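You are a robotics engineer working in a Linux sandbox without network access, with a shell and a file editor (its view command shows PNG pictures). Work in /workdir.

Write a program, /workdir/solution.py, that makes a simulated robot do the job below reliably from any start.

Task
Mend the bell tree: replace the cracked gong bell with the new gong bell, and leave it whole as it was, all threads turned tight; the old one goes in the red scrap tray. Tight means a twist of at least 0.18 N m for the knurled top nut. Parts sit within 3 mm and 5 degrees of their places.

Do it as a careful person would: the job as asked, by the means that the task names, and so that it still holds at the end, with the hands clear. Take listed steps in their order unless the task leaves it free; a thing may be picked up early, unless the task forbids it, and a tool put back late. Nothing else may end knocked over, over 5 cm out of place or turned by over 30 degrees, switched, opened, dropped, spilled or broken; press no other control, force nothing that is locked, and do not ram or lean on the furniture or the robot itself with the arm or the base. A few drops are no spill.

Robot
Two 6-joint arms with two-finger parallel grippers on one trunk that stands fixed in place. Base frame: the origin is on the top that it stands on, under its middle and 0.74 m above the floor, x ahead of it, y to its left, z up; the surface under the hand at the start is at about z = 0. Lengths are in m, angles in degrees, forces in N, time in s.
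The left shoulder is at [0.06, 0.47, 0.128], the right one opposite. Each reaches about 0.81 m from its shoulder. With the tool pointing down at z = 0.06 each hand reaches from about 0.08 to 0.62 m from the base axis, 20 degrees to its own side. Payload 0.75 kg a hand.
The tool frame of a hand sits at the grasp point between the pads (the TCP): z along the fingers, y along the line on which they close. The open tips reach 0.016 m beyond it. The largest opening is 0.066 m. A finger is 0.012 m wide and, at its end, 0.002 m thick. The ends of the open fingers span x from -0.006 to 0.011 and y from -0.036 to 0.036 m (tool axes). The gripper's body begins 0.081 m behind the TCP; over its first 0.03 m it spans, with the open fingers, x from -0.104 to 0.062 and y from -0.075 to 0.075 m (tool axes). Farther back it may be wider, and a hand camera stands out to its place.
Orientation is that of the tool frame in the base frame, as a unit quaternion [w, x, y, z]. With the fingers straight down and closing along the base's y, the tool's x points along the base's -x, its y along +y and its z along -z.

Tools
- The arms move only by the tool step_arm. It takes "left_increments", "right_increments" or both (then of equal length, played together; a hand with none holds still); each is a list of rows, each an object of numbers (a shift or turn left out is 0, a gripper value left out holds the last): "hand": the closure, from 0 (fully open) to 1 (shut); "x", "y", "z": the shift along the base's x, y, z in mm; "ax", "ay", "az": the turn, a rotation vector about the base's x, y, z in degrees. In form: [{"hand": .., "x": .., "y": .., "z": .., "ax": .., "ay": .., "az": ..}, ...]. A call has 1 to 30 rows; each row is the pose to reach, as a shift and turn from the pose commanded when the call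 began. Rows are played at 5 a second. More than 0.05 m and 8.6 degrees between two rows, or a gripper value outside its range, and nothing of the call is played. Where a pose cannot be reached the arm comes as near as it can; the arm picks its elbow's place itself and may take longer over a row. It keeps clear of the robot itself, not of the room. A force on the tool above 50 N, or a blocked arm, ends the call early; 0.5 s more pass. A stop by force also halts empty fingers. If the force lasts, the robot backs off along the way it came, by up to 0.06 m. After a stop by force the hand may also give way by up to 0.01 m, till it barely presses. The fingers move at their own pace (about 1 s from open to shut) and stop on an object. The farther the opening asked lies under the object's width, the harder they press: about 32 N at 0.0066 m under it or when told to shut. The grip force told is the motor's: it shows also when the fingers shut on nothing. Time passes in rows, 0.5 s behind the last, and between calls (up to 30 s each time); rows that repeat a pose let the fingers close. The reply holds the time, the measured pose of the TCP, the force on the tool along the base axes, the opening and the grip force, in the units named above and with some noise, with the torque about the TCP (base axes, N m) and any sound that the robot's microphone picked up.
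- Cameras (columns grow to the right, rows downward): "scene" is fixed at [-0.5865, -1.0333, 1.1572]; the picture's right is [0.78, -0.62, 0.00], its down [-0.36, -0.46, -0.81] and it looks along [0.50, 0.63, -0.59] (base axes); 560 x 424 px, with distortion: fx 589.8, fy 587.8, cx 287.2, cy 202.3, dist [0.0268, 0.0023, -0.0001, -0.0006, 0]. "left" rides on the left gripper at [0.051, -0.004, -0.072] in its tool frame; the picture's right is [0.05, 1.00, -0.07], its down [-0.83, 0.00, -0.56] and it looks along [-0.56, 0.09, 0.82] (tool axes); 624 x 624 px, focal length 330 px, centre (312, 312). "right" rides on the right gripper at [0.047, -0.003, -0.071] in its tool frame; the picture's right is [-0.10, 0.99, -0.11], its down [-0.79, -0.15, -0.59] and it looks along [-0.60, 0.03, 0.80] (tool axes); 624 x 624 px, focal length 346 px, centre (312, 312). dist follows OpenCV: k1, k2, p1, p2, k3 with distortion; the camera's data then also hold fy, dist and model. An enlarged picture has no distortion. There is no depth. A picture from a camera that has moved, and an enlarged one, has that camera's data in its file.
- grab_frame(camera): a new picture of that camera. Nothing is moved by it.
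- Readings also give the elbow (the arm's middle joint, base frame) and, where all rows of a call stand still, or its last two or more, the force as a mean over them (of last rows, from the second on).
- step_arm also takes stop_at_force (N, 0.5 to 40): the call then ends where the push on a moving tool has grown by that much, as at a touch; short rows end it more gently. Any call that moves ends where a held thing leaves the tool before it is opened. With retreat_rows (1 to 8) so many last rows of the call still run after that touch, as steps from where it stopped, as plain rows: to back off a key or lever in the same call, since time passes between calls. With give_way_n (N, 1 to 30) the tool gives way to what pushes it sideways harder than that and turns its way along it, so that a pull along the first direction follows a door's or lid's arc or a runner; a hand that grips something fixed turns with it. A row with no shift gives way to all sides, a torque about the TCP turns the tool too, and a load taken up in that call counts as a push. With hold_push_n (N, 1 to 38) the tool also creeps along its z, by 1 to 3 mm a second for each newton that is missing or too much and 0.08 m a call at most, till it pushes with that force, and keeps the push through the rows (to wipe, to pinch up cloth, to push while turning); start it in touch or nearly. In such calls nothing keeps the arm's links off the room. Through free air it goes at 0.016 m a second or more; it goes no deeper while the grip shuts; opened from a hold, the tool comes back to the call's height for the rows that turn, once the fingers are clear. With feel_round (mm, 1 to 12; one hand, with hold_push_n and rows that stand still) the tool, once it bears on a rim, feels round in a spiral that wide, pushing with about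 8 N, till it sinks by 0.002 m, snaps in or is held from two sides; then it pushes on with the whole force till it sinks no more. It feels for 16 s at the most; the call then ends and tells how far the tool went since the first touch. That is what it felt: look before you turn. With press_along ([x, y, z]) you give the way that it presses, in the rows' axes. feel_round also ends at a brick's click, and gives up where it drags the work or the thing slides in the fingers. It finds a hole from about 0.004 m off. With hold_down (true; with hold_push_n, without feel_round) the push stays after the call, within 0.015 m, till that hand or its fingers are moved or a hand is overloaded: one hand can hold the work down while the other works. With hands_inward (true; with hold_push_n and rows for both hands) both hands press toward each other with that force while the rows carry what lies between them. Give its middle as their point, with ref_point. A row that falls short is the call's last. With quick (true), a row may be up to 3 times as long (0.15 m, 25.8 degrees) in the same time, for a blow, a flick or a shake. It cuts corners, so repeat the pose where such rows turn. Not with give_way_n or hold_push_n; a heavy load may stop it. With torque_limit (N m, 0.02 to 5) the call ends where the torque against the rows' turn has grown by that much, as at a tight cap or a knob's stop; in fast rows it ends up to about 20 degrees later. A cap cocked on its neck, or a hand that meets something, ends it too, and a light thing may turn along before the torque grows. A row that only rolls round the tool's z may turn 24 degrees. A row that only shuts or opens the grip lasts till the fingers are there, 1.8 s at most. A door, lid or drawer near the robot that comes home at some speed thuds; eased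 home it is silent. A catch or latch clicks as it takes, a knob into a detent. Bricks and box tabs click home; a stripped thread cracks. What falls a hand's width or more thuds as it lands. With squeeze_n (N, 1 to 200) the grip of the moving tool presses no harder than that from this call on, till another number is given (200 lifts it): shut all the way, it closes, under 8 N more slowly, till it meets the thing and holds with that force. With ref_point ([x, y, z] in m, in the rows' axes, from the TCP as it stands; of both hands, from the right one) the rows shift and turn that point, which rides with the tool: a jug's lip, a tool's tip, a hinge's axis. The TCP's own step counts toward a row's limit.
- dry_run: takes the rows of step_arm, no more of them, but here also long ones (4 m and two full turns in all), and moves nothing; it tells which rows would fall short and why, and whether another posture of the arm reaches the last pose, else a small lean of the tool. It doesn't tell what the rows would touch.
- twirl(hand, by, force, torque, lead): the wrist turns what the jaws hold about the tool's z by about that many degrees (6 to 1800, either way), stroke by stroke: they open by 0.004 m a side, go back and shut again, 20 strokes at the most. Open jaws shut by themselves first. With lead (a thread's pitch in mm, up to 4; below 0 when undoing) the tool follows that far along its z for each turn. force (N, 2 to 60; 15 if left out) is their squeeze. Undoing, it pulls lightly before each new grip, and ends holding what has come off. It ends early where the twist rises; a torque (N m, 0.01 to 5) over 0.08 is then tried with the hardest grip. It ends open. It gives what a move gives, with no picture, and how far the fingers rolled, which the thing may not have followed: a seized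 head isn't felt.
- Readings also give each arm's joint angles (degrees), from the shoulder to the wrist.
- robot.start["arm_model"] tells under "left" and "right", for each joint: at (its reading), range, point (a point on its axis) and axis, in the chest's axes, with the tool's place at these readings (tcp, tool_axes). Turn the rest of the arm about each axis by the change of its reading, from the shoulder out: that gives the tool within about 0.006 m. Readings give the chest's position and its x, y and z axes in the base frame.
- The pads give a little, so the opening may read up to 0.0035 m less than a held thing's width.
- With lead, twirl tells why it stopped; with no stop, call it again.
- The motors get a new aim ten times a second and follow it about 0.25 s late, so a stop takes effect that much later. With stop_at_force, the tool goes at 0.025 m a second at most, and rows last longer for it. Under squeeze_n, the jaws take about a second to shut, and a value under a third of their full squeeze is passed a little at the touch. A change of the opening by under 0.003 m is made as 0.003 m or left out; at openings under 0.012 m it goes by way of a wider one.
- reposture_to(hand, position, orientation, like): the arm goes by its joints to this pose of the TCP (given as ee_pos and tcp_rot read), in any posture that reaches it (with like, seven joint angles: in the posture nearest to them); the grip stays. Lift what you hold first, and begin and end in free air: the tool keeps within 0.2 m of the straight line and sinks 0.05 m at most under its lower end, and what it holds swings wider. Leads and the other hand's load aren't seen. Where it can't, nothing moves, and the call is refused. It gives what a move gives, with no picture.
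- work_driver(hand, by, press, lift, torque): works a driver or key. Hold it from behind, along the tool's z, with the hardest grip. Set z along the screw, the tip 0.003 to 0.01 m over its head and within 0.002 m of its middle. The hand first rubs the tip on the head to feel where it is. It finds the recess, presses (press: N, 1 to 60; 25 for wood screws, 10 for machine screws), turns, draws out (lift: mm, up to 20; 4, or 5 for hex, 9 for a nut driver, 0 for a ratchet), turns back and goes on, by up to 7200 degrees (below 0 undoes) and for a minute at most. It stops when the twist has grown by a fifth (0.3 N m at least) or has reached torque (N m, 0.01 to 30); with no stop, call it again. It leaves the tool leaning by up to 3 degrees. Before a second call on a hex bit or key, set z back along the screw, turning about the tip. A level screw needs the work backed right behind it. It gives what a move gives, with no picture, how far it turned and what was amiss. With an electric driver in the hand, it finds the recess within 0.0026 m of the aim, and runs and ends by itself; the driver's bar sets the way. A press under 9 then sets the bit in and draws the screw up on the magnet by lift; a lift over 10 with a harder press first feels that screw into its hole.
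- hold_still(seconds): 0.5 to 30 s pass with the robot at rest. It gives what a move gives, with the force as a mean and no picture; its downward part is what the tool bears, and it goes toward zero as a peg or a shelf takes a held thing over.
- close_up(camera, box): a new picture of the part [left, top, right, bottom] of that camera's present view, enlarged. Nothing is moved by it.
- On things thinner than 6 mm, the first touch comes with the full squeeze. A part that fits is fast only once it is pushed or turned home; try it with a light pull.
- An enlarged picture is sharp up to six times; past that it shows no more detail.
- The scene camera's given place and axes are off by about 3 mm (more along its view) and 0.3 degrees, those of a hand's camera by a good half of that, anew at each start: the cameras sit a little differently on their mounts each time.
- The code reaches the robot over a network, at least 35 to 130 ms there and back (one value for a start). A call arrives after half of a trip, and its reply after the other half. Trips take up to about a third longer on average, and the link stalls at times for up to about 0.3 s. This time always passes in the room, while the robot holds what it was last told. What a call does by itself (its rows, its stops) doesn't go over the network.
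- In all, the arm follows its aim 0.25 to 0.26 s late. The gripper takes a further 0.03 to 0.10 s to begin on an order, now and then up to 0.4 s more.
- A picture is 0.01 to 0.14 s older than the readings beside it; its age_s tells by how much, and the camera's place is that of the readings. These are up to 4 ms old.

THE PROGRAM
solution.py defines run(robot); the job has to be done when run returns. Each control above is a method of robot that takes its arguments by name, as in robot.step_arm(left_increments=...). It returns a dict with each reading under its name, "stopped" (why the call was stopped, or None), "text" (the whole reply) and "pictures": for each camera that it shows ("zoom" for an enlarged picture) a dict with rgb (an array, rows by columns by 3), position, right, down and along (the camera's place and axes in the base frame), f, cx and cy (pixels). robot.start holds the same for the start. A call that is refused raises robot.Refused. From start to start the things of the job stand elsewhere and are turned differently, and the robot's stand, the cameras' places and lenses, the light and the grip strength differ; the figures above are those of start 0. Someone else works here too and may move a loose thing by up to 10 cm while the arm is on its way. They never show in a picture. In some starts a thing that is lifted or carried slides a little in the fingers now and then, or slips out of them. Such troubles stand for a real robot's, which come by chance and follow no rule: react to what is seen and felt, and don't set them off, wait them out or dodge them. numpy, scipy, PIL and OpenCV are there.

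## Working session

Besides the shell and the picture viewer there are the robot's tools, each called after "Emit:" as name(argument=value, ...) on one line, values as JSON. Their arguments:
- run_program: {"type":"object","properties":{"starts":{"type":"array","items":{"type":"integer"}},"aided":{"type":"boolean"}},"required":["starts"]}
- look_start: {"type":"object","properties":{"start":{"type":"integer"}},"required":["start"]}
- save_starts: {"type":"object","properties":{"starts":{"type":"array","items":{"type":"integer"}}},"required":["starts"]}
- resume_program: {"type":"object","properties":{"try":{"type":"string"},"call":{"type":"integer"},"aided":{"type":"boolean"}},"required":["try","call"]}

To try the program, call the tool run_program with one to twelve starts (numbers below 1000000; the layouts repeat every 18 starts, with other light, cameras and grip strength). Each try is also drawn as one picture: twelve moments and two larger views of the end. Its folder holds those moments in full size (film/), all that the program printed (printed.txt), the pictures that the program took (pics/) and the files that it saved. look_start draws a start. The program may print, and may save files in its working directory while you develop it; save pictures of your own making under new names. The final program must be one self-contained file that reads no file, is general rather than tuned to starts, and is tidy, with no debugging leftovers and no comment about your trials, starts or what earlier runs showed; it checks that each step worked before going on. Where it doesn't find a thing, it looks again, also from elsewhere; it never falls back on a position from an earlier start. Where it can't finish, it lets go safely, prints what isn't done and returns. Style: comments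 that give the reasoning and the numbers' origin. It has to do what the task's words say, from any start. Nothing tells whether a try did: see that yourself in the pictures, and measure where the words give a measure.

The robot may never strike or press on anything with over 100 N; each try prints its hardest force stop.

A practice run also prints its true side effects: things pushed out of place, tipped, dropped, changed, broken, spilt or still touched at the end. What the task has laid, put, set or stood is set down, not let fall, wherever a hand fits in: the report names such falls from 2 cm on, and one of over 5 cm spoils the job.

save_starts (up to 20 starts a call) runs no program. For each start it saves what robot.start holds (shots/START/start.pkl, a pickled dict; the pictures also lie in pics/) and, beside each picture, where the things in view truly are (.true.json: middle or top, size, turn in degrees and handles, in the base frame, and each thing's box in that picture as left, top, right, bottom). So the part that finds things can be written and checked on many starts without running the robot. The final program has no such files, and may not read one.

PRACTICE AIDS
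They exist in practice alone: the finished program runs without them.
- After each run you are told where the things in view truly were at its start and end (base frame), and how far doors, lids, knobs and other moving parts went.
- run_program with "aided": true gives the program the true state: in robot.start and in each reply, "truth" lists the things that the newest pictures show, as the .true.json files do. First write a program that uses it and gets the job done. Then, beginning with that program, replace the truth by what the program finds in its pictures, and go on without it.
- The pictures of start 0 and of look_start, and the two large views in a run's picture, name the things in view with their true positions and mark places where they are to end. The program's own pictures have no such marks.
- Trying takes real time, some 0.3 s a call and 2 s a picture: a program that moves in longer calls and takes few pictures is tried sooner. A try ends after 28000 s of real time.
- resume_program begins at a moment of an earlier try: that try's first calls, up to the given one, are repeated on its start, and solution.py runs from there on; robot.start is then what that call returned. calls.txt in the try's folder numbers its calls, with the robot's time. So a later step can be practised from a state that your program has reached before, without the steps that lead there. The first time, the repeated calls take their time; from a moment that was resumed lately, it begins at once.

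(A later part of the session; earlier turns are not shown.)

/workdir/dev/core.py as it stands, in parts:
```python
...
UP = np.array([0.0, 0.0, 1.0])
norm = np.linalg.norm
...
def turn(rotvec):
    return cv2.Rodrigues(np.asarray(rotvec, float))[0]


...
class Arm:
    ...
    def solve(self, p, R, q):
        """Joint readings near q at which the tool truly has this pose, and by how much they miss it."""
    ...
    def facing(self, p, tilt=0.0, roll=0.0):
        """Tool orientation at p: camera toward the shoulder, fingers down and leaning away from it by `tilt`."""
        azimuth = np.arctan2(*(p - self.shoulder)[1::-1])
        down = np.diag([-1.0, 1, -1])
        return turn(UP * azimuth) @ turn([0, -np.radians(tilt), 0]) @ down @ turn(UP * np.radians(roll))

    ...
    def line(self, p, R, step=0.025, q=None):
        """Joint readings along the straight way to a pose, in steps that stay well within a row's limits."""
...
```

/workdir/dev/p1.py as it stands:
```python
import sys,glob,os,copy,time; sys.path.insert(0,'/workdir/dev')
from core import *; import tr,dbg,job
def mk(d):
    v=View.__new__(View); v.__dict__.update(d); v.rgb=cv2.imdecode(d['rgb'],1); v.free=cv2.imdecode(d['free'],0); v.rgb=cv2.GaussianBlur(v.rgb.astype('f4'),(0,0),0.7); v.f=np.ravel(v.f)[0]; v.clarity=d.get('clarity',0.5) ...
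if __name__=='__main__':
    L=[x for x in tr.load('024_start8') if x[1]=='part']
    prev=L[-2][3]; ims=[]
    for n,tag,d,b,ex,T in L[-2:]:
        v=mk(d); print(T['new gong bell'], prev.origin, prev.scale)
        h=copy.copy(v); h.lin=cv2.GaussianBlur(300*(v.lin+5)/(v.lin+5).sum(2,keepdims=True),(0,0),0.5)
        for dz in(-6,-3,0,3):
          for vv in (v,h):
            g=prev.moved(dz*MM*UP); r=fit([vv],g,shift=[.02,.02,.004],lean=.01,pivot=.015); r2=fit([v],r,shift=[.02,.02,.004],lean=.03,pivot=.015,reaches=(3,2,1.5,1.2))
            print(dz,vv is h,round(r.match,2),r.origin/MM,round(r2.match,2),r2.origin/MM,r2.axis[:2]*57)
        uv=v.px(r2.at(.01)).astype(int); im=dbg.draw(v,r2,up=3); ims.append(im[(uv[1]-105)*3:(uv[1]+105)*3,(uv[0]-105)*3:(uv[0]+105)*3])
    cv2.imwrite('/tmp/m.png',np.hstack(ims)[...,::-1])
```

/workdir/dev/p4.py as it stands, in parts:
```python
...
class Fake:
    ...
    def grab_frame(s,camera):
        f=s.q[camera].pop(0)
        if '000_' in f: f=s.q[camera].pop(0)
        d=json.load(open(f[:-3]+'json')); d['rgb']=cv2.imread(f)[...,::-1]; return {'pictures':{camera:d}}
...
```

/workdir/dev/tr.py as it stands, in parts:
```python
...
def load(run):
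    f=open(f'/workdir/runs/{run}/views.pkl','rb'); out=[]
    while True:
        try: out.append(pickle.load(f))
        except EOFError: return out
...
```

View /workdir/runs/030_start102/film.png

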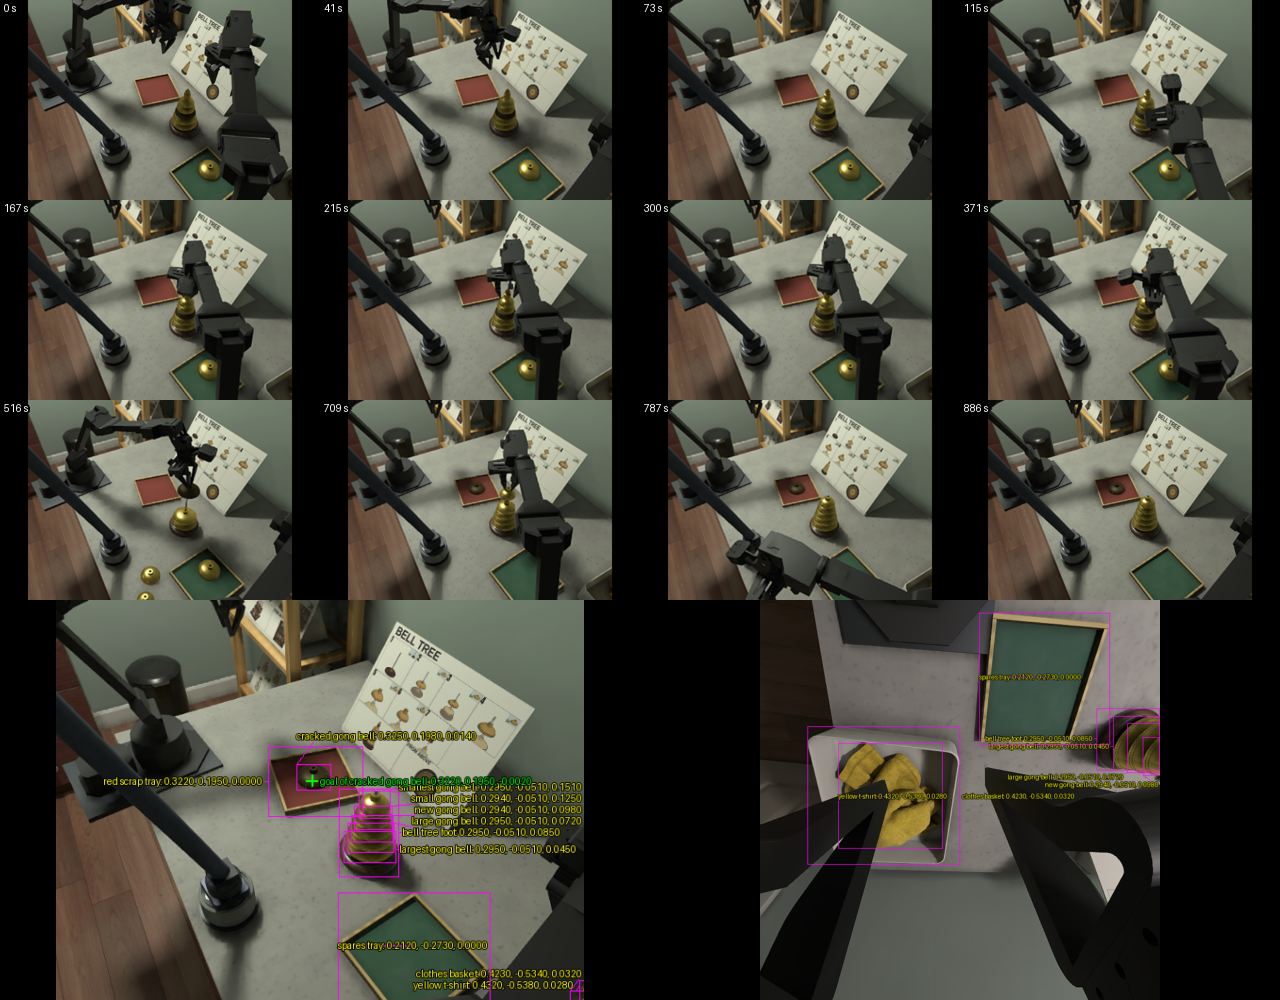

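```bash
cd /workdir; ls runs/030_start102 runs/030_start102/pics | tr '\n' ' ' | sed 's/[0-9]*_[a-z]*.json//g' | cut -c1-1800; echo; grep -n grab runs/030_start102/calls.txt | cut -d: -f2 | awk '{printf "%s ",$1}'; echo; grep -n grab runs/030_start101/calls.txt | cut -d: -f2 | awk '{printf "%s ",$1}'; echo;  grep -n grab runs/030_start104/calls.txt | cut -d: -f2 | awk '{printf "%s ",$1}'; cat dev/mont.py
```

```text
runs/030_start102: calls.txt film film.png pics printed.txt solution.py  runs/030_start102/pics:  000_left.png  000_right.png  000_scene.png  005_left.png  008_left.png  011_left.png  014_left.png  017_left.png  020_left.png  023_left.png  025_left.png  028_left.png  031_left.png  033_left.png  037_right.png  040_right.png  043_right.png  046_right.png  049_right.png  052_right.png  054_right.png  057_right.png  059_right.png  062_right.png  064_right.png  067_right.png  069_right.png  072_right.png  074_right.png  091_right.png  112_right.png  130_right.png  144_right.png  157_right.png  173_right.png  184_right.png  186_right.png  193_right.png  202_right.png  206_right.png  208_right.png  210_right.png  213_right.png  215_right.png  226_right.png  230_right.png  238_right.png  240_right.png  247_right.png  250_right.png  260_right.png  264_left.png  273_left.png  276_left.png  284_left.png  287_right.png  290_right.png  296_right.png  298_right.png  300_right.png  315_right.png  317_right.png  319_right.png  332_right.png  334_right.png  336_right.png  352_right.png  354_right.png  356_right.png  362_right.png  368_right.png  370_right.png  372_right.png  374_right.png  376_right.png  382_right.png  384_right.png  386_right.png  408_right.png  410_right.png  414_right.png  416_right.png  418_right.png  420_right.png  422_right.png  427_right.png  429_right.png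  431_right.png  433_right.png  435_right.png  437_right.png  441_right.png  443_right.png  445_right.png  448_right.png  452_right.png  454_right.png  456_right.png  458_right.png  460_right.png  462_right.png  466_right.png  468_right.png  471_right.png  473_right.png 

4 6 8 10 12 14 16 18 20 22 24 27 29 31 33 35 37 39 41 43 45 47 49 51 53 55 69 87 102 114 125 139 149 151 157 165 169 171 173 175 177 188 191 199 201 207 210 219 223 231 234 242 245 247 253 255 257 271 273 275 287 289 291 306 308 310 316 321 323 325 327 329 335 337 339 359 361 365 367 369 371 373 377 379 381 383 385 387 391 393 395 397 401 403 405 407 409 411 415 417 419 421 
5 7 9 11 13 15 17 19 21 23 25 28 30 32 34 36 38 40 42 44 46 48 50 52 54 56 70 88 103 120 132 145 161 172 177 187 189 195 203 206 213 216 224 226 233 236 244 248 256 259 267 270 272 279 281 283 297 299 301 307 310 312 329 331 333 343 345 347 360 362 364 372 375 377 389 402 414 434 447 464 481 495 515 535 550 572 587 
4 6 8 10 12 14 16 18 20 22 24 27 29 31 33 35 37 39 41 43 45 47 49 51 53 55 67 80 96 109 120 132 145 147 153 161 164 171 174 180 182 184 186 197 199 207 211 217 220 228 231 233 241 243 245 264 266 268 274 279 281 283 285 287 293 295 297 312 314 316 326 328 330 343 345 347 353 356 358 372 384 398 410 421 444 465 480 import sys, numpy as np
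from PIL import Image, ImageDraw
def mont(files, cols, out, scale=1.0, labels=None):
    ims=[Image.open(f).convert('RGB') if isinstance(f,str) else Image.fromarray(f) for f in files]
    w=int(max(i.width for i in ims)*scale); h=int(max(i.height for i in ims)*scale)
    rows=(len(ims)+cols-1)//cols
    M=Image.new('RGB',(w*cols,h*rows))
    for k,i in enumerate(ims):
        s=min(w/i.width,h/i.height)
        i=i.resize((int(i.width*s),int(i.height*s)),Image.LANCZOS)
        ImageDraw.Draw(i).text((3,3),str(labels[k] if labels else (files[k][-32:] if isinstance(files[k],str) else k)),fill=(255,255,0))
        M.paste(i,((k%cols)*w,(k//cols)*h))
    M.save(out)
if __name__=='__main__':
    mont(sys.argv[4:],int(sys.argv[2]),sys.argv[1],float(sys.argv[3]))
```

```bash
cd /workdir/runs/030_start102/pics; python3 /workdir/dev/mont.py /tmp/m.png 3 0.65 186_right.png 193_right.png 202_right.png 208_right.png 408_right.png 410_right.png; cd ../../030_start104/pics; ls *.png | sed -n '50,75p' | tr '\n' ' '
```

```text
252_left.png 258_left.png 261_left.png 270_left.png 273_right.png 275_right.png 284_right.png 286_right.png 288_right.png 308_right.png 310_right.png 312_right.png 319_right.png 324_right.png 326_right.png 328_right.png 330_right.png 332_right.png 339_right.png 341_right.png 343_right.png 358_right.png 361_right.png 363_right.png 373_right.png 375_right.png 
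```

View /tmp/m.png

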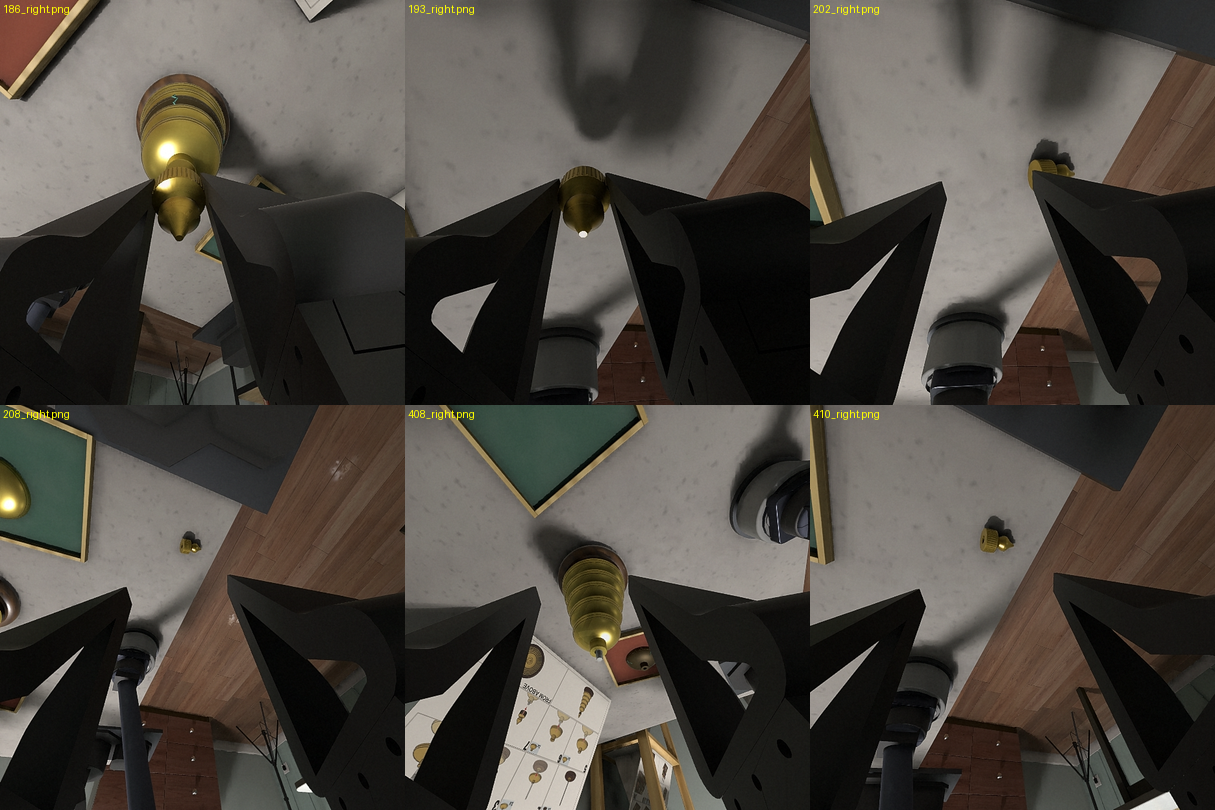

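```bash
cd /workdir; sed -n 155,166p runs/030_start102/calls.txt; cat > solution.py <<'EOF'
def show(robot,r):
    print({k[6:]:v for k,v in r.items() if k.startswith('right_') and k[6:] in('ee_pos','ft_force','gripper_width','grip_force','mean force')},r['stopped'])
    g=robot.grab_frame(camera='right')
    print([t for t in g['truth'] if 'nut' in t['name']])
def run(robot):
    show(robot,robot.start)
EOF
```

```text
155 377.2 s step_arm
156 380.2 s step_arm
157 380.3 s grab_frame
158 382.1 s step_arm
159 384.4 s step_arm
160 385.8 s step_arm
161 386.9 s step_arm
162 388.9 s step_arm
163 390.1 s step_arm
164 392.3 s step_arm
165 392.4 s grab_frame
166 396.1 s step_arm
```

Emit:
resume_program(try="030_start102", call=160, aided=true)

```text
start 102: the program ran to its end; ended at 386 s after 1 calls; force stops 0; side effects: tree nut is still touched; picture: runs/031_start102/film.png
truly, at the start (base frame, m): bell tree foot middle [0.295, -0.047, 0.085], turned -108.0 degrees; largest gong bell middle [0.295, -0.047, 0.045], turned -108.0 degrees; large gong bell middle [0.295, -0.047, 0.072], turned -108.0 degrees; new gong bell middle [0.243, -0.256, 0.014], turned -108.0 degrees; small gong bell middle [0.295, -0.047, 0.125], turned -108.0 degrees; smallest gong bell middle [0.295, -0.047, 0.151], turned -108.0 degrees; knurled top nut middle [0.295, -0.047, 0.186], turned -108.0 degrees; cracked gong bell middle [0.295, -0.047, 0.098], turned -108.0 degrees; red scrap tray top [0.321, 0.195, -0.002], turned -108.0 degrees; red scrap tray middle [0.321, 0.195, 0.0], turned -108.0 degrees; spares tray middle [0.212, -0.274, 0.0], turned -90.0 degrees; leaflet middle [0.578, 0.102, 0.125], turned -93.0 degrees
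truly, at the end (base frame, m): bell tree foot middle [0.294, -0.048, 0.085], turned -107.0 degrees; largest gong bell middle [0.294, -0.048, 0.045], turned -107.0 degrees; large gong bell middle [0.294, -0.048, 0.072], turned -107.0 degrees; new gong bell middle [0.243, -0.256, 0.014], turned -108.0 degrees; small gong bell middle [0.294, -0.048, 0.125], turned -107.0 degrees; smallest gong bell middle [0.294, -0.048, 0.151], turned -107.0 degrees; knurled top nut middle [0.002, -0.274, 0.011], turned 142.0 degrees; cracked gong bell middle [0.294, -0.048, 0.098], turned -107.0 degrees; red scrap tray top [0.321, 0.195, -0.002], turned -108.0 degrees; spares tray middle [0.212, -0.274, 0.0], turned -90.0 degrees; red scrap tray middle [0.321, 0.195, 0.0], turned -108.0 degrees
{'ee_pos': [0.0024, -0.2771, 0.009], 'ft_force': [1.1, -1.6, 11.7], 'mean force': [0.62, -1.62, 11.05], 'gripper_width': 0.0224, 'grip_force': 32.9} None
[{'name': 'knurled top nut', 'centre': [0.002, -0.274, 0.011], 'size': [0.025, 0.025, 0.038], 'yaw': 142.0, 'tilt': 0, 'foot_top_z': [-0.008, 0.03]}]
```

Emit:
resume_program(try="030_start102", call=161, aided=true)

```text
start 102: the program ran to its end; ended at 387 s after 1 calls; force stops 0; side effects: tree nut is still touched; picture: runs/032_start102/film.png
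truly, at the start (base frame, m): bell tree foot middle [0.295, -0.047, 0.085], turned -108.0 degrees; largest gong bell middle [0.295, -0.047, 0.045], turned -108.0 degrees; large gong bell middle [0.295, -0.047, 0.072], turned -108.0 degrees; new gong bell middle [0.243, -0.256, 0.014], turned -108.0 degrees; small gong bell middle [0.295, -0.047, 0.125], turned -108.0 degrees; smallest gong bell middle [0.295, -0.047, 0.151], turned -108.0 degrees; knurled top nut middle [0.295, -0.047, 0.186], turned -108.0 degrees; cracked gong bell middle [0.295, -0.047, 0.098], turned -108.0 degrees; red scrap tray top [0.321, 0.195, -0.002], turned -108.0 degrees; red scrap tray middle [0.321, 0.195, 0.0], turned -108.0 degrees; spares tray middle [0.212, -0.274, 0.0], turned -90.0 degrees; leaflet middle [0.578, 0.102, 0.125], turned -93.0 degrees
truly, at the end (base frame, m): bell tree foot middle [0.294, -0.048, 0.085], turned -107.0 degrees; largest gong bell middle [0.294, -0.048, 0.045], turned -107.0 degrees; large gong bell middle [0.294, -0.048, 0.072], turned -107.0 degrees; new gong bell middle [0.243, -0.256, 0.014], turned -108.0 degrees; small gong bell middle [0.294, -0.048, 0.125], turned -107.0 degrees; smallest gong bell middle [0.294, -0.048, 0.151], turned -107.0 degrees; knurled top nut middle [0.002, -0.274, 0.011], turned 142.0 degrees; cracked gong bell middle [0.294, -0.048, 0.098], turned -107.0 degrees; red scrap tray top [0.321, 0.195, -0.002], turned -108.0 degrees; spares tray middle [0.212, -0.274, 0.0], turned -90.0 degrees; red scrap tray middle [0.321, 0.195, 0.0], turned -108.0 degrees
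{'ee_pos': [0.0024, -0.2771, 0.009], 'ft_force': [0.6, -2.7, 5.5], 'mean force': [0.13, -2.81, 6.34], 'gripper_width': 0.0224, 'grip_force': 32.9} None
[{'name': 'knurled top nut', 'centre': [0.002, -0.274, 0.011], 'size': [0.025, 0.025, 0.038], 'yaw': 142.0, 'tilt': 0, 'foot_top_z': [-0.008, 0.03]}]
```

Emit:
resume_program(try="030_start102", call=162, aided=true)

```text
start 102: the program ran to its end; ended at 389 s after 1 calls; force stops 0; side effects: tree nut is still touched; picture: runs/033_start102/film.png
truly, at the start (base frame, m): bell tree foot middle [0.295, -0.047, 0.085], turned -108.0 degrees; largest gong bell middle [0.295, -0.047, 0.045], turned -108.0 degrees; large gong bell middle [0.295, -0.047, 0.072], turned -108.0 degrees; new gong bell middle [0.243, -0.256, 0.014], turned -108.0 degrees; small gong bell middle [0.295, -0.047, 0.125], turned -108.0 degrees; smallest gong bell middle [0.295, -0.047, 0.151], turned -108.0 degrees; knurled top nut middle [0.295, -0.047, 0.186], turned -108.0 degrees; cracked gong bell middle [0.295, -0.047, 0.098], turned -108.0 degrees; red scrap tray top [0.321, 0.195, -0.002], turned -108.0 degrees; red scrap tray middle [0.321, 0.195, 0.0], turned -108.0 degrees; spares tray middle [0.212, -0.274, 0.0], turned -90.0 degrees; leaflet middle [0.578, 0.102, 0.125], turned -93.0 degrees
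truly, at the end (base frame, m): bell tree foot middle [0.294, -0.048, 0.085], turned -107.0 degrees; largest gong bell middle [0.294, -0.048, 0.045], turned -107.0 degrees; large gong bell middle [0.294, -0.048, 0.072], turned -107.0 degrees; new gong bell middle [0.243, -0.256, 0.014], turned -108.0 degrees; small gong bell middle [0.294, -0.048, 0.125], turned -107.0 degrees; smallest gong bell middle [0.294, -0.048, 0.151], turned -107.0 degrees; knurled top nut middle [-0.008, -0.276, 0.011], turned 143.0 degrees; cracked gong bell middle [0.294, -0.048, 0.098], turned -107.0 degrees; red scrap tray top [0.321, 0.195, -0.002], turned -108.0 degrees; spares tray middle [0.212, -0.274, 0.0], turned -90.0 degrees; red scrap tray middle [0.321, 0.195, 0.0], turned -108.0 degrees
{'ee_pos': [0.0025, -0.2771, 0.009], 'ft_force': [1.2, -2.1, 1.0], 'mean force': [0.63, -2.37, 1.63], 'gripper_width': 0.0444, 'grip_force': 0.0} None
[{'name': 'knurled top nut', 'centre': [-0.008, -0.276, 0.011], 'size': [0.025, 0.025, 0.038], 'yaw': 143.0, 'tilt': 0, 'foot_top_z': [-0.008, 0.03]}]
```

```bash
cd /workdir; cat > solution.py <<'EOF'
def show(robot,r):
    g=robot.grab_frame(camera='right')
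    print([v for k,v in r.items() if k.startswith('right_') and k[6:] in('ee_pos','gripper_width','mean force')],r['stopped'],[(t['centre'],t['yaw'],t['tilt']) for t in g['truth'] if 'nut' in t['name']])
def run(robot):
    show(robot,robot.start)
    robot.close_up(camera='right',box=[220,200,420,400])
    for i in range(3): show(robot,robot.hold_still(seconds=1))
    for i in range(8): show(robot,robot.step_arm(right_increments=[{'z':3}]*3))
    robot.close_up(camera='right',box=[220,200,420,400])
EOF
```

```text
(no output)
```

Emit:
resume_program(try="030_start102", call=162, aided=true)

```text
start 102: the program ran to its end; ended at 404 s after 25 calls; force stops 0; side effects: the hand isn't clear of tree nut; picture: runs/034_start102/film.png
truly, at the start (base frame, m): bell tree foot middle [0.295, -0.047, 0.085], turned -108.0 degrees; largest gong bell middle [0.295, -0.047, 0.045], turned -108.0 degrees; large gong bell middle [0.295, -0.047, 0.072], turned -108.0 degrees; new gong bell middle [0.243, -0.256, 0.014], turned -108.0 degrees; small gong bell middle [0.295, -0.047, 0.125], turned -108.0 degrees; smallest gong bell middle [0.295, -0.047, 0.151], turned -108.0 degrees; knurled top nut middle [0.295, -0.047, 0.186], turned -108.0 degrees; cracked gong bell middle [0.295, -0.047, 0.098], turned -108.0 degrees; red scrap tray top [0.321, 0.195, -0.002], turned -108.0 degrees; red scrap tray middle [0.321, 0.195, 0.0], turned -108.0 degrees; spares tray middle [0.212, -0.274, 0.0], turned -90.0 degrees; leaflet middle [0.578, 0.102, 0.125], turned -93.0 degrees
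truly, at the end (base frame, m): bell tree foot middle [0.294, -0.048, 0.085], turned -107.0 degrees; largest gong bell middle [0.294, -0.048, 0.045], turned -107.0 degrees; large gong bell middle [0.294, -0.048, 0.072], turned -107.0 degrees; new gong bell middle [0.243, -0.256, 0.014], turned -108.0 degrees; small gong bell middle [0.294, -0.048, 0.125], turned -107.0 degrees; smallest gong bell middle [0.294, -0.048, 0.151], turned -107.0 degrees; knurled top nut middle [-0.006, -0.279, 0.011], turned 142.0 degrees; cracked gong bell middle [0.294, -0.048, 0.098], turned -107.0 degrees; red scrap tray top [0.321, 0.195, -0.002], turned -108.0 degrees; spares tray middle [0.212, -0.274, 0.0], turned -90.0 degrees; red scrap tray middle [0.321, 0.195, 0.0], turned -108.0 degrees
[[0.0025, -0.2771, 0.009], [0.63, -2.37, 1.63], 0.0444] None [([-0.008, -0.276, 0.011], 143.0, 0)]
[[0.0025, -0.2771, 0.009], [0.43, -2.04, 1.09], 0.0444] None [([-0.008, -0.276, 0.011], 143.0, 0)]
[[0.0025, -0.2771, 0.009], [0.51, -2.34, 1.13], 0.0444] None [([-0.008, -0.276, 0.011], 143.0, 0)]
[[0.0025, -0.2771, 0.009], [0.77, -2.06, 1.13], 0.0444] None [([-0.008, -0.276, 0.011], 143.0, 0)]
[[0.0026, -0.2787, 0.009], [0.03, 1.06, -5.72], 0.0444] None [([-0.008, -0.278, 0.011], 145.0, 0)]
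[[0.0031, -0.28, 0.0119], [-0.03, 0.4, -6.8], 0.0444] None [([-0.006, -0.279, 0.011], 142.0, 0)]
[[0.003, -0.2799, 0.014], [-0.19, 0.4, -6.03], 0.0444] None [([-0.006, -0.279, 0.011], 142.0, 0)]
[[0.0026, -0.2788, 0.0176], [0.24, 0.13, -6.18], 0.0444] None [([-0.006, -0.279, 0.011], 142.0, 0)]
[[0.0026, -0.2794, 0.0201], [-0.16, 0.21, -6.01], 0.0444] None [([-0.006, -0.279, 0.011], 142.0, 0)]
[[0.0026, -0.2793, 0.0229], [0.16, 0.47, -5.87], 0.0444] None [([-0.006, -0.279, 0.011], 142.0, 0)]
[[0.0026, -0.2785, 0.0266], [-0.68, 0.74, -5.51], 0.0444] None [([-0.006, -0.279, 0.011], 142.0, 0)]
[[0.0026, -0.2785, 0.0289], [-0.41, 0.13, -5.64], 0.0444] None [([-0.006, -0.279, 0.011], 142.0, 0)]
```

```bash
cd /workdir/runs/034_start102/pics; ls *zoom*.png; python3 /workdir/dev/mont.py /tmp/m.png 2 0.9 *zoom*.png; python3 -c "
import cv2,numpy as np
im=cv2.imread('/tmp/m.png'); cv2.imwrite('/tmp/m.png',(255*(im/255.)**0.6).astype('u1'))"
```

```text
202_zoom.png
225_zoom.png
```

View /tmp/m.png

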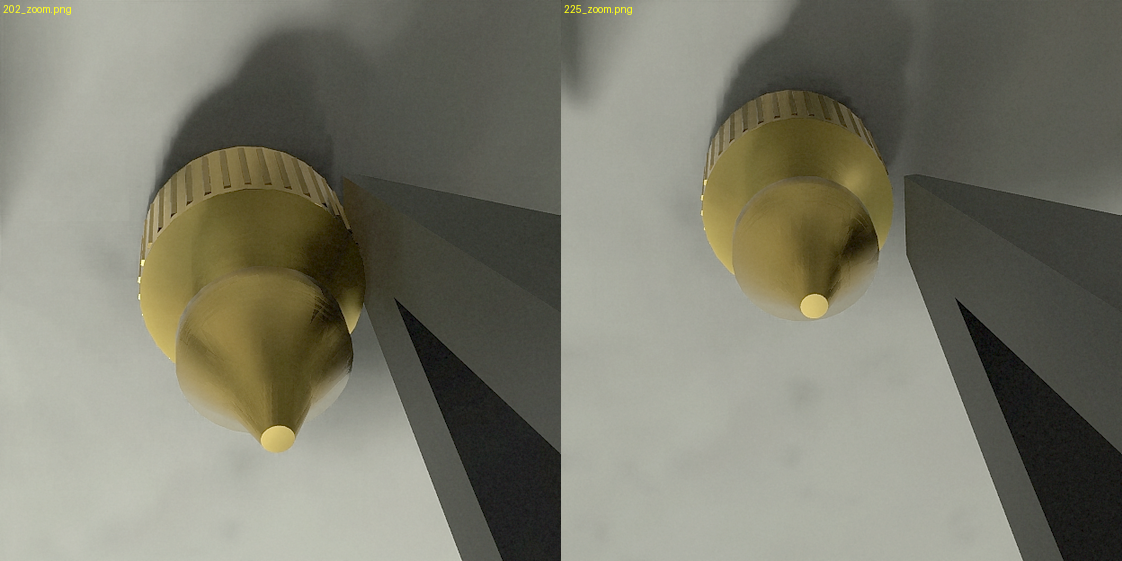

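```bash
cd /workdir; cat > solution.py <<'EOF'
import numpy as np
def nut(robot):
    g=robot.grab_frame(camera='right')
    t=[t for t in g['truth'] if 'nut' in t['name']][0]; return np.array(t['centre']),t['tilt']
def run(robot):
    robot.step_arm(right_increments=[{'z':4}]*3)
    for sq,d in((200,1),(15,-1),(200,-1),(15,1)):
        out=[]
        for i in range(16):
            r=robot.step_arm(right_increments=[{'hand':1}]*8,squeeze_n=sq)
            a,_=nut(robot)
            robot.step_arm(right_increments=[{'hand':1-45/66}]*6)
            b,t=nut(robot)
            out.append('%.1f:%.0f'%(r['right_gripper_width']*1000,np.linalg.norm(a-b)*1000))
            robot.step_arm(right_increments=[{'az':d*3.3}]*2)
        print(sq,r['right_grip_force'],r['right_ee_pos'],b,t,*out)
EOF
```

```text
(no output)
```

Emit:
resume_program(try="030_start102", call=161, aided=true)

```text
start 102: the program ran to its end; ended at 793 s after 321 calls; force stops 0; side effects: the hand isn't clear of tree nut; picture: runs/035_start102/film.png
truly, at the start (base frame, m): bell tree foot middle [0.295, -0.047, 0.085], turned -108.0 degrees; largest gong bell middle [0.295, -0.047, 0.045], turned -108.0 degrees; large gong bell middle [0.295, -0.047, 0.072], turned -108.0 degrees; new gong bell middle [0.243, -0.256, 0.014], turned -108.0 degrees; small gong bell middle [0.295, -0.047, 0.125], turned -108.0 degrees; smallest gong bell middle [0.295, -0.047, 0.151], turned -108.0 degrees; knurled top nut middle [0.295, -0.047, 0.186], turned -108.0 degrees; cracked gong bell middle [0.295, -0.047, 0.098], turned -108.0 degrees; red scrap tray top [0.321, 0.195, -0.002], turned -108.0 degrees; red scrap tray middle [0.321, 0.195, 0.0], turned -108.0 degrees; spares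 tray middle [0.212, -0.274, 0.0], turned -90.0 degrees; leaflet middle [0.578, 0.102, 0.125], turned -93.0 degrees
truly, at the end (base frame, m): bell tree foot middle [0.294, -0.048, 0.085], turned -107.0 degrees; largest gong bell middle [0.294, -0.048, 0.045], turned -107.0 degrees; large gong bell middle [0.294, -0.048, 0.072], turned -107.0 degrees; new gong bell middle [0.243, -0.256, 0.014], turned -108.0 degrees; small gong bell middle [0.294, -0.048, 0.125], turned -107.0 degrees; smallest gong bell middle [0.294, -0.048, 0.151], turned -107.0 degrees; knurled top nut middle [0.002, -0.275, 0.011], turned 142.0 degrees; cracked gong bell middle [0.294, -0.048, 0.098], turned -107.0 degrees; red scrap tray top [0.321, 0.195, -0.002], turned -108.0 degrees; spares tray middle [0.212, -0.274, 0.0], turned -90.0 degrees; red scrap tray middle [0.321, 0.195, 0.0], turned -108.0 degrees
200 32.9 [0.0026, -0.277, 0.0123] [ 0.004 -0.274  0.011] 0 22.4:7 23.2:0 23.2:0 23.2:0 23.6:0 23.6:0 23.6:0 23.6:0 23.6:0 23.2:0 23.2:0 23.2:0 23.2:0 23.2:0 23.2:0 23.6:0
15 12.1 [0.0019, -0.275, 0.0121] [ 0.003 -0.275  0.011] 0 24.0:0 24.0:0 24.0:0 23.6:0 23.6:0 23.2:1 23.6:0 23.6:0 24.0:0 24.0:0 24.0:0 24.0:0 24.0:0 24.0:0 23.6:0 23.2:0
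200 33.1 [0.0028, -0.2754, 0.0117] [ 0.001 -0.275  0.011] 0 23.2:0 23.2:0 23.2:0 23.6:0 23.6:0 23.6:0 23.6:0 23.6:0 23.2:0 23.2:0 23.2:0 23.2:0 23.2:0 23.2:0 23.6:0 23.6:0
15 12.9 [0.0019, -0.2759, 0.0132] [ 0.002 -0.275  0.011] 0 24.0:0 24.0:0 24.0:0 23.6:0 23.6:0 23.2:0 23.6:0 23.6:0 24.0:0 24.0:0 24.0:0 24.0:0 24.0:0 24.0:0 23.6:0 23.6:0
```

```bash
cd /workdir; echo 0 > /tmp/k; cat > solution.py <<'EOF'
def show(robot,r):
    g=robot.grab_frame(camera='right')
    print(r['right_ee_pos'],[(t['centre'],t['yaw'],t['tilt']) for t in g['truth'] if 'nut' in t['name']])
def run(robot):
    import os
    k=int(os.getcwd().split('/')[-1][:3])-36
    if k==0:
        for i in range(3): show(robot,robot.step_arm(right_increments=[{'z':1.0*(j+1)} for j in range(8)]))
    if k==1:
        for i in range(3): show(robot,robot.step_arm(right_increments=[{'z':10}]))
    if k==2:
        for i in range(2): show(robot,robot.step_arm(right_increments=[{'az':5*(j+1)} for j in range(4)]))
        for i in range(2): show(robot,robot.step_arm(right_increments=[{'z':15}]))
EOF
```

```text
(no output)
```

Emit:
resume_program(try="030_start102", call=162, aided=true)

```text
start 102: the program ran to its end; ended at 396 s after 6 calls; force stops 0; side effects: the hand isn't clear of tree nut; picture: runs/036_start102/film.png
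truly, at the start (base frame, m): bell tree foot middle [0.295, -0.047, 0.085], turned -108.0 degrees; largest gong bell middle [0.295, -0.047, 0.045], turned -108.0 degrees; large gong bell middle [0.295, -0.047, 0.072], turned -108.0 degrees; new gong bell middle [0.243, -0.256, 0.014], turned -108.0 degrees; small gong bell middle [0.295, -0.047, 0.125], turned -108.0 degrees; smallest gong bell middle [0.295, -0.047, 0.151], turned -108.0 degrees; knurled top nut middle [0.295, -0.047, 0.186], turned -108.0 degrees; cracked gong bell middle [0.295, -0.047, 0.098], turned -108.0 degrees; red scrap tray top [0.321, 0.195, -0.002], turned -108.0 degrees; red scrap tray middle [0.321, 0.195, 0.0], turned -108.0 degrees; spares tray middle [0.212, -0.274, 0.0], turned -90.0 degrees; leaflet middle [0.578, 0.102, 0.125], turned -93.0 degrees
truly, at the end (base frame, m): bell tree foot middle [0.294, -0.048, 0.085], turned -107.0 degrees; largest gong bell middle [0.294, -0.048, 0.045], turned -107.0 degrees; large gong bell middle [0.294, -0.048, 0.072], turned -107.0 degrees; new gong bell middle [0.243, -0.256, 0.014], turned -108.0 degrees; small gong bell middle [0.294, -0.048, 0.125], turned -107.0 degrees; smallest gong bell middle [0.294, -0.048, 0.151], turned -107.0 degrees; knurled top nut middle [-0.007, -0.279, 0.011], turned 142.0 degrees; cracked gong bell middle [0.294, -0.048, 0.098], turned -107.0 degrees; red scrap tray top [0.321, 0.195, -0.002], turned -108.0 degrees; spares tray middle [0.212, -0.274, 0.0], turned -90.0 degrees; red scrap tray middle [0.321, 0.195, 0.0], turned -108.0 degrees
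[0.0027, -0.2791, 0.0129] [([-0.007, -0.279, 0.011], 142.0, 0)]
[0.0029, -0.2792, 0.0215] [([-0.007, -0.279, 0.011], 142.0, 0)]
[0.0024, -0.2787, 0.0291] [([-0.007, -0.279, 0.011], 142.0, 0)]
```

Emit:
resume_program(try="030_start102", call=162, aided=true)

```text
start 102: the program ran to its end; ended at 392 s after 6 calls; force stops 0; side effects: the hand isn't clear of tree nut; picture: runs/037_start102/film.png
truly, at the start (base frame, m): bell tree foot middle [0.295, -0.047, 0.085], turned -108.0 degrees; largest gong bell middle [0.295, -0.047, 0.045], turned -108.0 degrees; large gong bell middle [0.295, -0.047, 0.072], turned -108.0 degrees; new gong bell middle [0.243, -0.256, 0.014], turned -108.0 degrees; small gong bell middle [0.295, -0.047, 0.125], turned -108.0 degrees; smallest gong bell middle [0.295, -0.047, 0.151], turned -108.0 degrees; knurled top nut middle [0.295, -0.047, 0.186], turned -108.0 degrees; cracked gong bell middle [0.295, -0.047, 0.098], turned -108.0 degrees; red scrap tray top [0.321, 0.195, -0.002], turned -108.0 degrees; red scrap tray middle [0.321, 0.195, 0.0], turned -108.0 degrees; spares tray middle [0.212, -0.274, 0.0], turned -90.0 degrees; leaflet middle [0.578, 0.102, 0.125], turned -93.0 degrees
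truly, at the end (base frame, m): bell tree foot middle [0.294, -0.048, 0.085], turned -107.0 degrees; largest gong bell middle [0.294, -0.048, 0.045], turned -107.0 degrees; large gong bell middle [0.294, -0.048, 0.072], turned -107.0 degrees; new gong bell middle [0.243, -0.256, 0.014], turned -108.0 degrees; small gong bell middle [0.294, -0.048, 0.125], turned -107.0 degrees; smallest gong bell middle [0.294, -0.048, 0.151], turned -107.0 degrees; knurled top nut middle [-0.006, -0.279, 0.011], turned 141.0 degrees; cracked gong bell middle [0.294, -0.048, 0.098], turned -107.0 degrees; red scrap tray top [0.321, 0.195, -0.002], turned -108.0 degrees; spares tray middle [0.212, -0.274, 0.0], turned -90.0 degrees; red scrap tray middle [0.321, 0.195, 0.0], turned -108.0 degrees
[0.0029, -0.2801, 0.0151] [([-0.007, -0.279, 0.017], 143.0, 2)]
[0.0026, -0.2801, 0.026] [([-0.006, -0.279, 0.011], 141.0, 0)]
[0.0025, -0.2801, 0.035] [([-0.006, -0.279, 0.011], 141.0, 0)]
```

Emit:
resume_program(try="030_start102", call=162, aided=true)

```text
start 102: the program ran to its end; ended at 394 s after 8 calls; force stops 0; side effects: the hand isn't clear of tree nut; picture: runs/038_start102/film.png
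truly, at the start (base frame, m): bell tree foot middle [0.295, -0.047, 0.085], turned -108.0 degrees; largest gong bell middle [0.295, -0.047, 0.045], turned -108.0 degrees; large gong bell middle [0.295, -0.047, 0.072], turned -108.0 degrees; new gong bell middle [0.243, -0.256, 0.014], turned -108.0 degrees; small gong bell middle [0.295, -0.047, 0.125], turned -108.0 degrees; smallest gong bell middle [0.295, -0.047, 0.151], turned -108.0 degrees; knurled top nut middle [0.295, -0.047, 0.186], turned -108.0 degrees; cracked gong bell middle [0.295, -0.047, 0.098], turned -108.0 degrees; red scrap tray top [0.321, 0.195, -0.002], turned -108.0 degrees; red scrap tray middle [0.321, 0.195, 0.0], turned -108.0 degrees; spares tray middle [0.212, -0.274, 0.0], turned -90.0 degrees; leaflet middle [0.578, 0.102, 0.125], turned -93.0 degrees
truly, at the end (base frame, m): bell tree foot middle [0.294, -0.048, 0.085], turned -107.0 degrees; largest gong bell middle [0.294, -0.048, 0.045], turned -107.0 degrees; large gong bell middle [0.294, -0.048, 0.072], turned -107.0 degrees; new gong bell middle [0.243, -0.256, 0.014], turned -108.0 degrees; small gong bell middle [0.294, -0.048, 0.125], turned -107.0 degrees; smallest gong bell middle [0.294, -0.048, 0.151], turned -107.0 degrees; knurled top nut middle [-0.006, -0.28, 0.011], turned 162.0 degrees; cracked gong bell middle [0.294, -0.048, 0.098], turned -107.0 degrees; red scrap tray top [0.321, 0.195, -0.002], turned -108.0 degrees; spares tray middle [0.212, -0.274, 0.0], turned -90.0 degrees; red scrap tray middle [0.321, 0.195, 0.0], turned -108.0 degrees
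[0.0021, -0.2769, 0.0088] [([-0.007, -0.279, 0.011], 160.0, 0)]
[0.0029, -0.2772, 0.0086] [([-0.006, -0.28, 0.011], 162.0, 0)]
[0.0022, -0.2786, 0.0191] [([-0.006, -0.28, 0.011], 162.0, 0)]
[0.0021, -0.2785, 0.0342] [([-0.006, -0.28, 0.011], 162.0, 0)]
```

```bash
cd /workdir/runs/030_start104; sed -n '195,220p;272,281p' calls.txt | tr '\n' ';'; echo; sed -n '314,322p' ../030_start102/calls.txt | tr '\n' ';'; cd pics; ls *.png | sed -n '36,52p' | tr '\n' ' '; python3 /workdir/dev/mont.py /tmp/m.png 4 0.5 $(ls *.png | sed -n '42,45p') 312_right.png 319_right.png 326_right.png 330_right.png ../../030_start102/pics/{354,362,370,374}_right.png
```

```text
195 442.4 s step_arm;196 446.6 s step_arm;197 446.6 s grab_frame;198 451.8 s step_arm;199 451.9 s grab_frame;200 453.5 s step_arm;201 455.4 s step_arm;202 456.8 s step_arm;203 457.9 s step_arm;204 459.5 s step_arm;205 460.6 s step_arm;206 462.8 s step_arm;207 462.8 s grab_frame;208 468.3 s step_arm;209 471.4 s step_arm;210 474.6 s step_arm;211 474.6 s grab_frame;212 477.2 s step_arm;213 478.9 s step_arm;214 480.5 s step_arm;215 481.6 s step_arm;216 486.8 s step_arm;217 486.8 s grab_frame;218 490.4 s step_arm;219 493.3 s step_arm;220 493.4 s grab_frame;272 579.5 s step_arm;273 581.6 s step_arm;274 581.6 s grab_frame;275 584.3 s step_arm;276 586.1 s step_arm;277 587.4 s step_arm;278 589.8 s step_arm;279 589.8 s grab_frame;280 595.4 s step_arm;281 595.4 s grab_frame;
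314 662.3 s step_arm;315 664.5 s step_arm;316 664.6 s grab_frame;317 667.7 s step_arm;318 669.1 s step_arm;319 670.5 s step_arm;320 673.9 s step_arm;321 674.0 s grab_frame;322 680.0 s step_arm;180_right.png 182_right.png 189_right.png 198_right.png 201_right.png 209_right.png 212_right.png 218_right.png 221_right.png 223_right.png 225_right.png 237_right.png 239_right.png 247_right.png 252_left.png 258_left.png 261_left.png 
```

View /tmp/m.png

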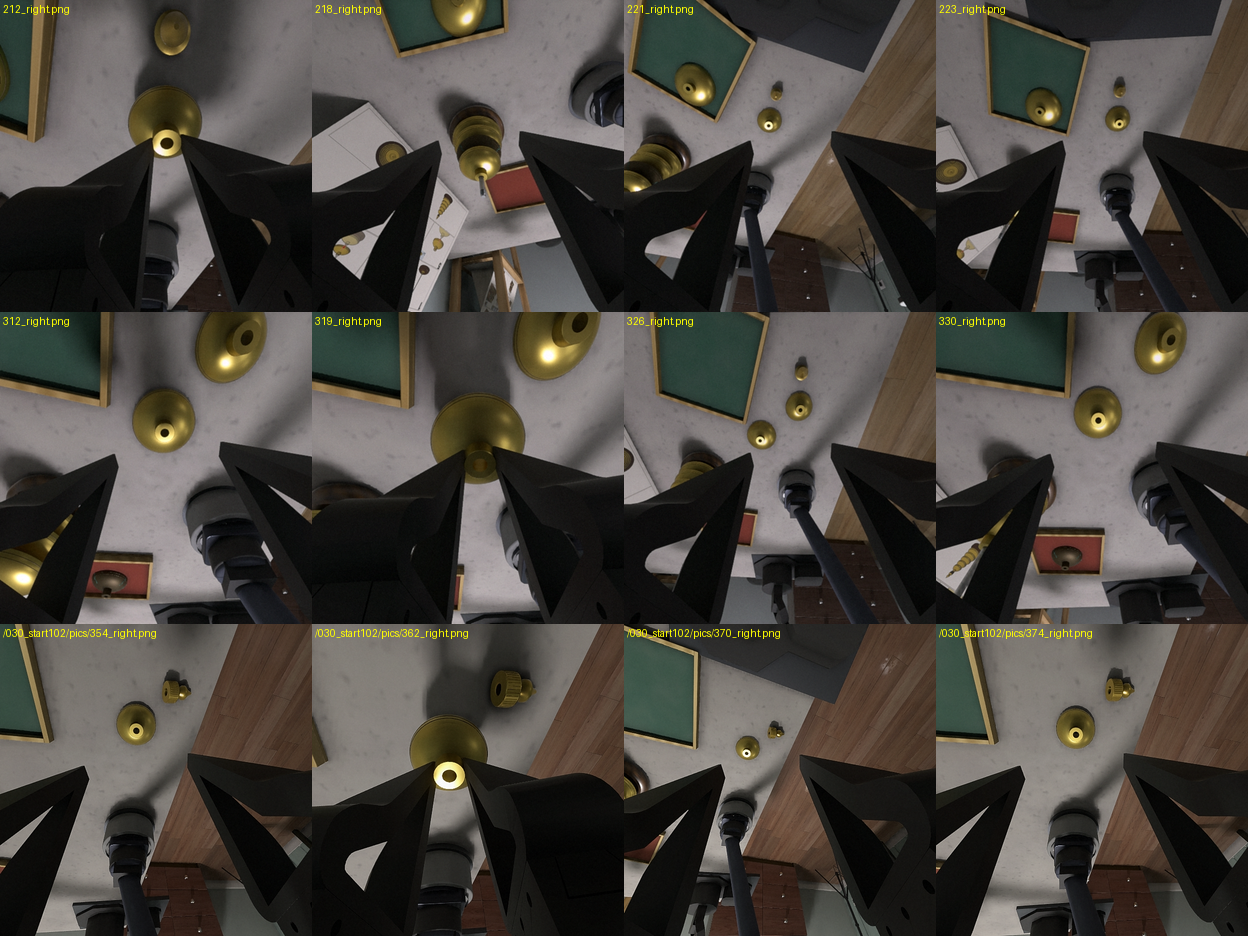

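```bash
cd /workdir; cp dev/core.py dev/old/core_030.py; cp dev/job.py dev/old/job_030.py; cat > dev/p8.py <<'EOF'
from p1 import *
import pickle
np.set_printoptions(precision=0,suppress=True,linewidth=200)
j=pickle.load(open('/workdir/runs/027_start36/s7.pkl','rb')); arm=j.arms[1]
print(np.degrees(arm.limits).T, norm(arm.tcp-arm.points[4]))
for place in ([0,-0.276,0.02],[0.07,-0.156,0.02],[0.38,-0.2,0.02]):
    p=np.array(place); q0=arm.line(p+0.1*UP,arm.facing(p))[-1]
    for tilt in (-35,42):
        out=[]
        for yaw in range(-135,181,45):
            R=turn(UP*np.radians(yaw))@arm.facing(p,tilt)
            try:
                path=arm.line(p,R,q=q0); q,m=arm.solve(p,R,path[-1]); jump=np.degrees(np.abs(np.diff([q0]+path,axis=0)).max())
                out.append('%d:%s j%d%s'%(yaw,np.degrees(q[3:]),jump,' MISS' if m>1e-3 else ''))
            except Trouble: out.append('%d:--'%yaw)
        print(place[:2],tilt,*out)
EOF
cd dev; python3 p8.py | sed 's/\. */ /g; s/  */ /g'
```

```text
[[-175 -104 2 -175 -105 -175 ]
 [ 175 70 178 175 126 175 ]] 0 19971965351462043
[0, -0 276] -35 -135:[57 42 55 ] j4 -90:[35 60 36 ] j3 -45:[17 72 20 ] j3 0:[-0 76 1 ] j6 45:[-17 72 -18 ] j3 90:[-36 60 -35 ] j3 135:[-58 42 -54 ] j4 180:[ -1 4 -175 ] j40 MISS
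[0, -0 276] 42 -135:[-19 77 164 ] j8 -90:[-38 64 151 ] j10 -45:[-66 47 141 ] j17 0:[-0 -9 1 ] j18 45:[ 65 47 -140 ] j17 90:[ 38 64 -150 ] j10 135:[ 18 77 -162 ] j8 180:[ -0 82 -175 ] j8 MISS
[0 07, -0 156] -35 -135:[61 36 65 ] j4 -90:[37 62 47 ] j3 -45:[19 80 26 ] j2 0:[-0 87 1 ] j5 45:[-19 80 -24 ] j2 90:[-38 62 -45 ] j3 135:[-62 36 -64 ] j4 180:[-175 1 -3 ] j87 MISS
[0 07, -0 156] 42 -135:[-21 86 157 ] j7 -90:[-42 67 140 ] j9 -45:[-74 40 131 ] j16 0:[ -0 -13 1 ] j14 45:[ 73 40 -130 ] j16 90:[ 42 67 -139 ] j9 135:[ 21 86 -156 ] j7 180:[ -0 94 -175 ] j7 MISS
[0 38, -0 2] -35 -135:[54 37 79 ] j4 -90:[36 68 57 ] j4 -45:[19 92 32 ] j3 0:[ -0 103 1 ] j5 45:[-20 92 -31 ] j3 90:[-37 68 -55 ] j4 135:[-55 37 -78 ] j4 180:[ -0 5 -175 ] j25 MISS
[0 38, -0 2] 42 -135:[-23 99 150 ] j7 -90:[-42 72 129 ] j8 -45:[-68 39 117 ] j14 0:[-0 -7 1 ] j12 45:[ 68 39 -116 ] j14 90:[ 42 72 -128 ] j8 135:[ 22 99 -148 ] j7 180:[ -0 112 -175 ] j7 MISS
```

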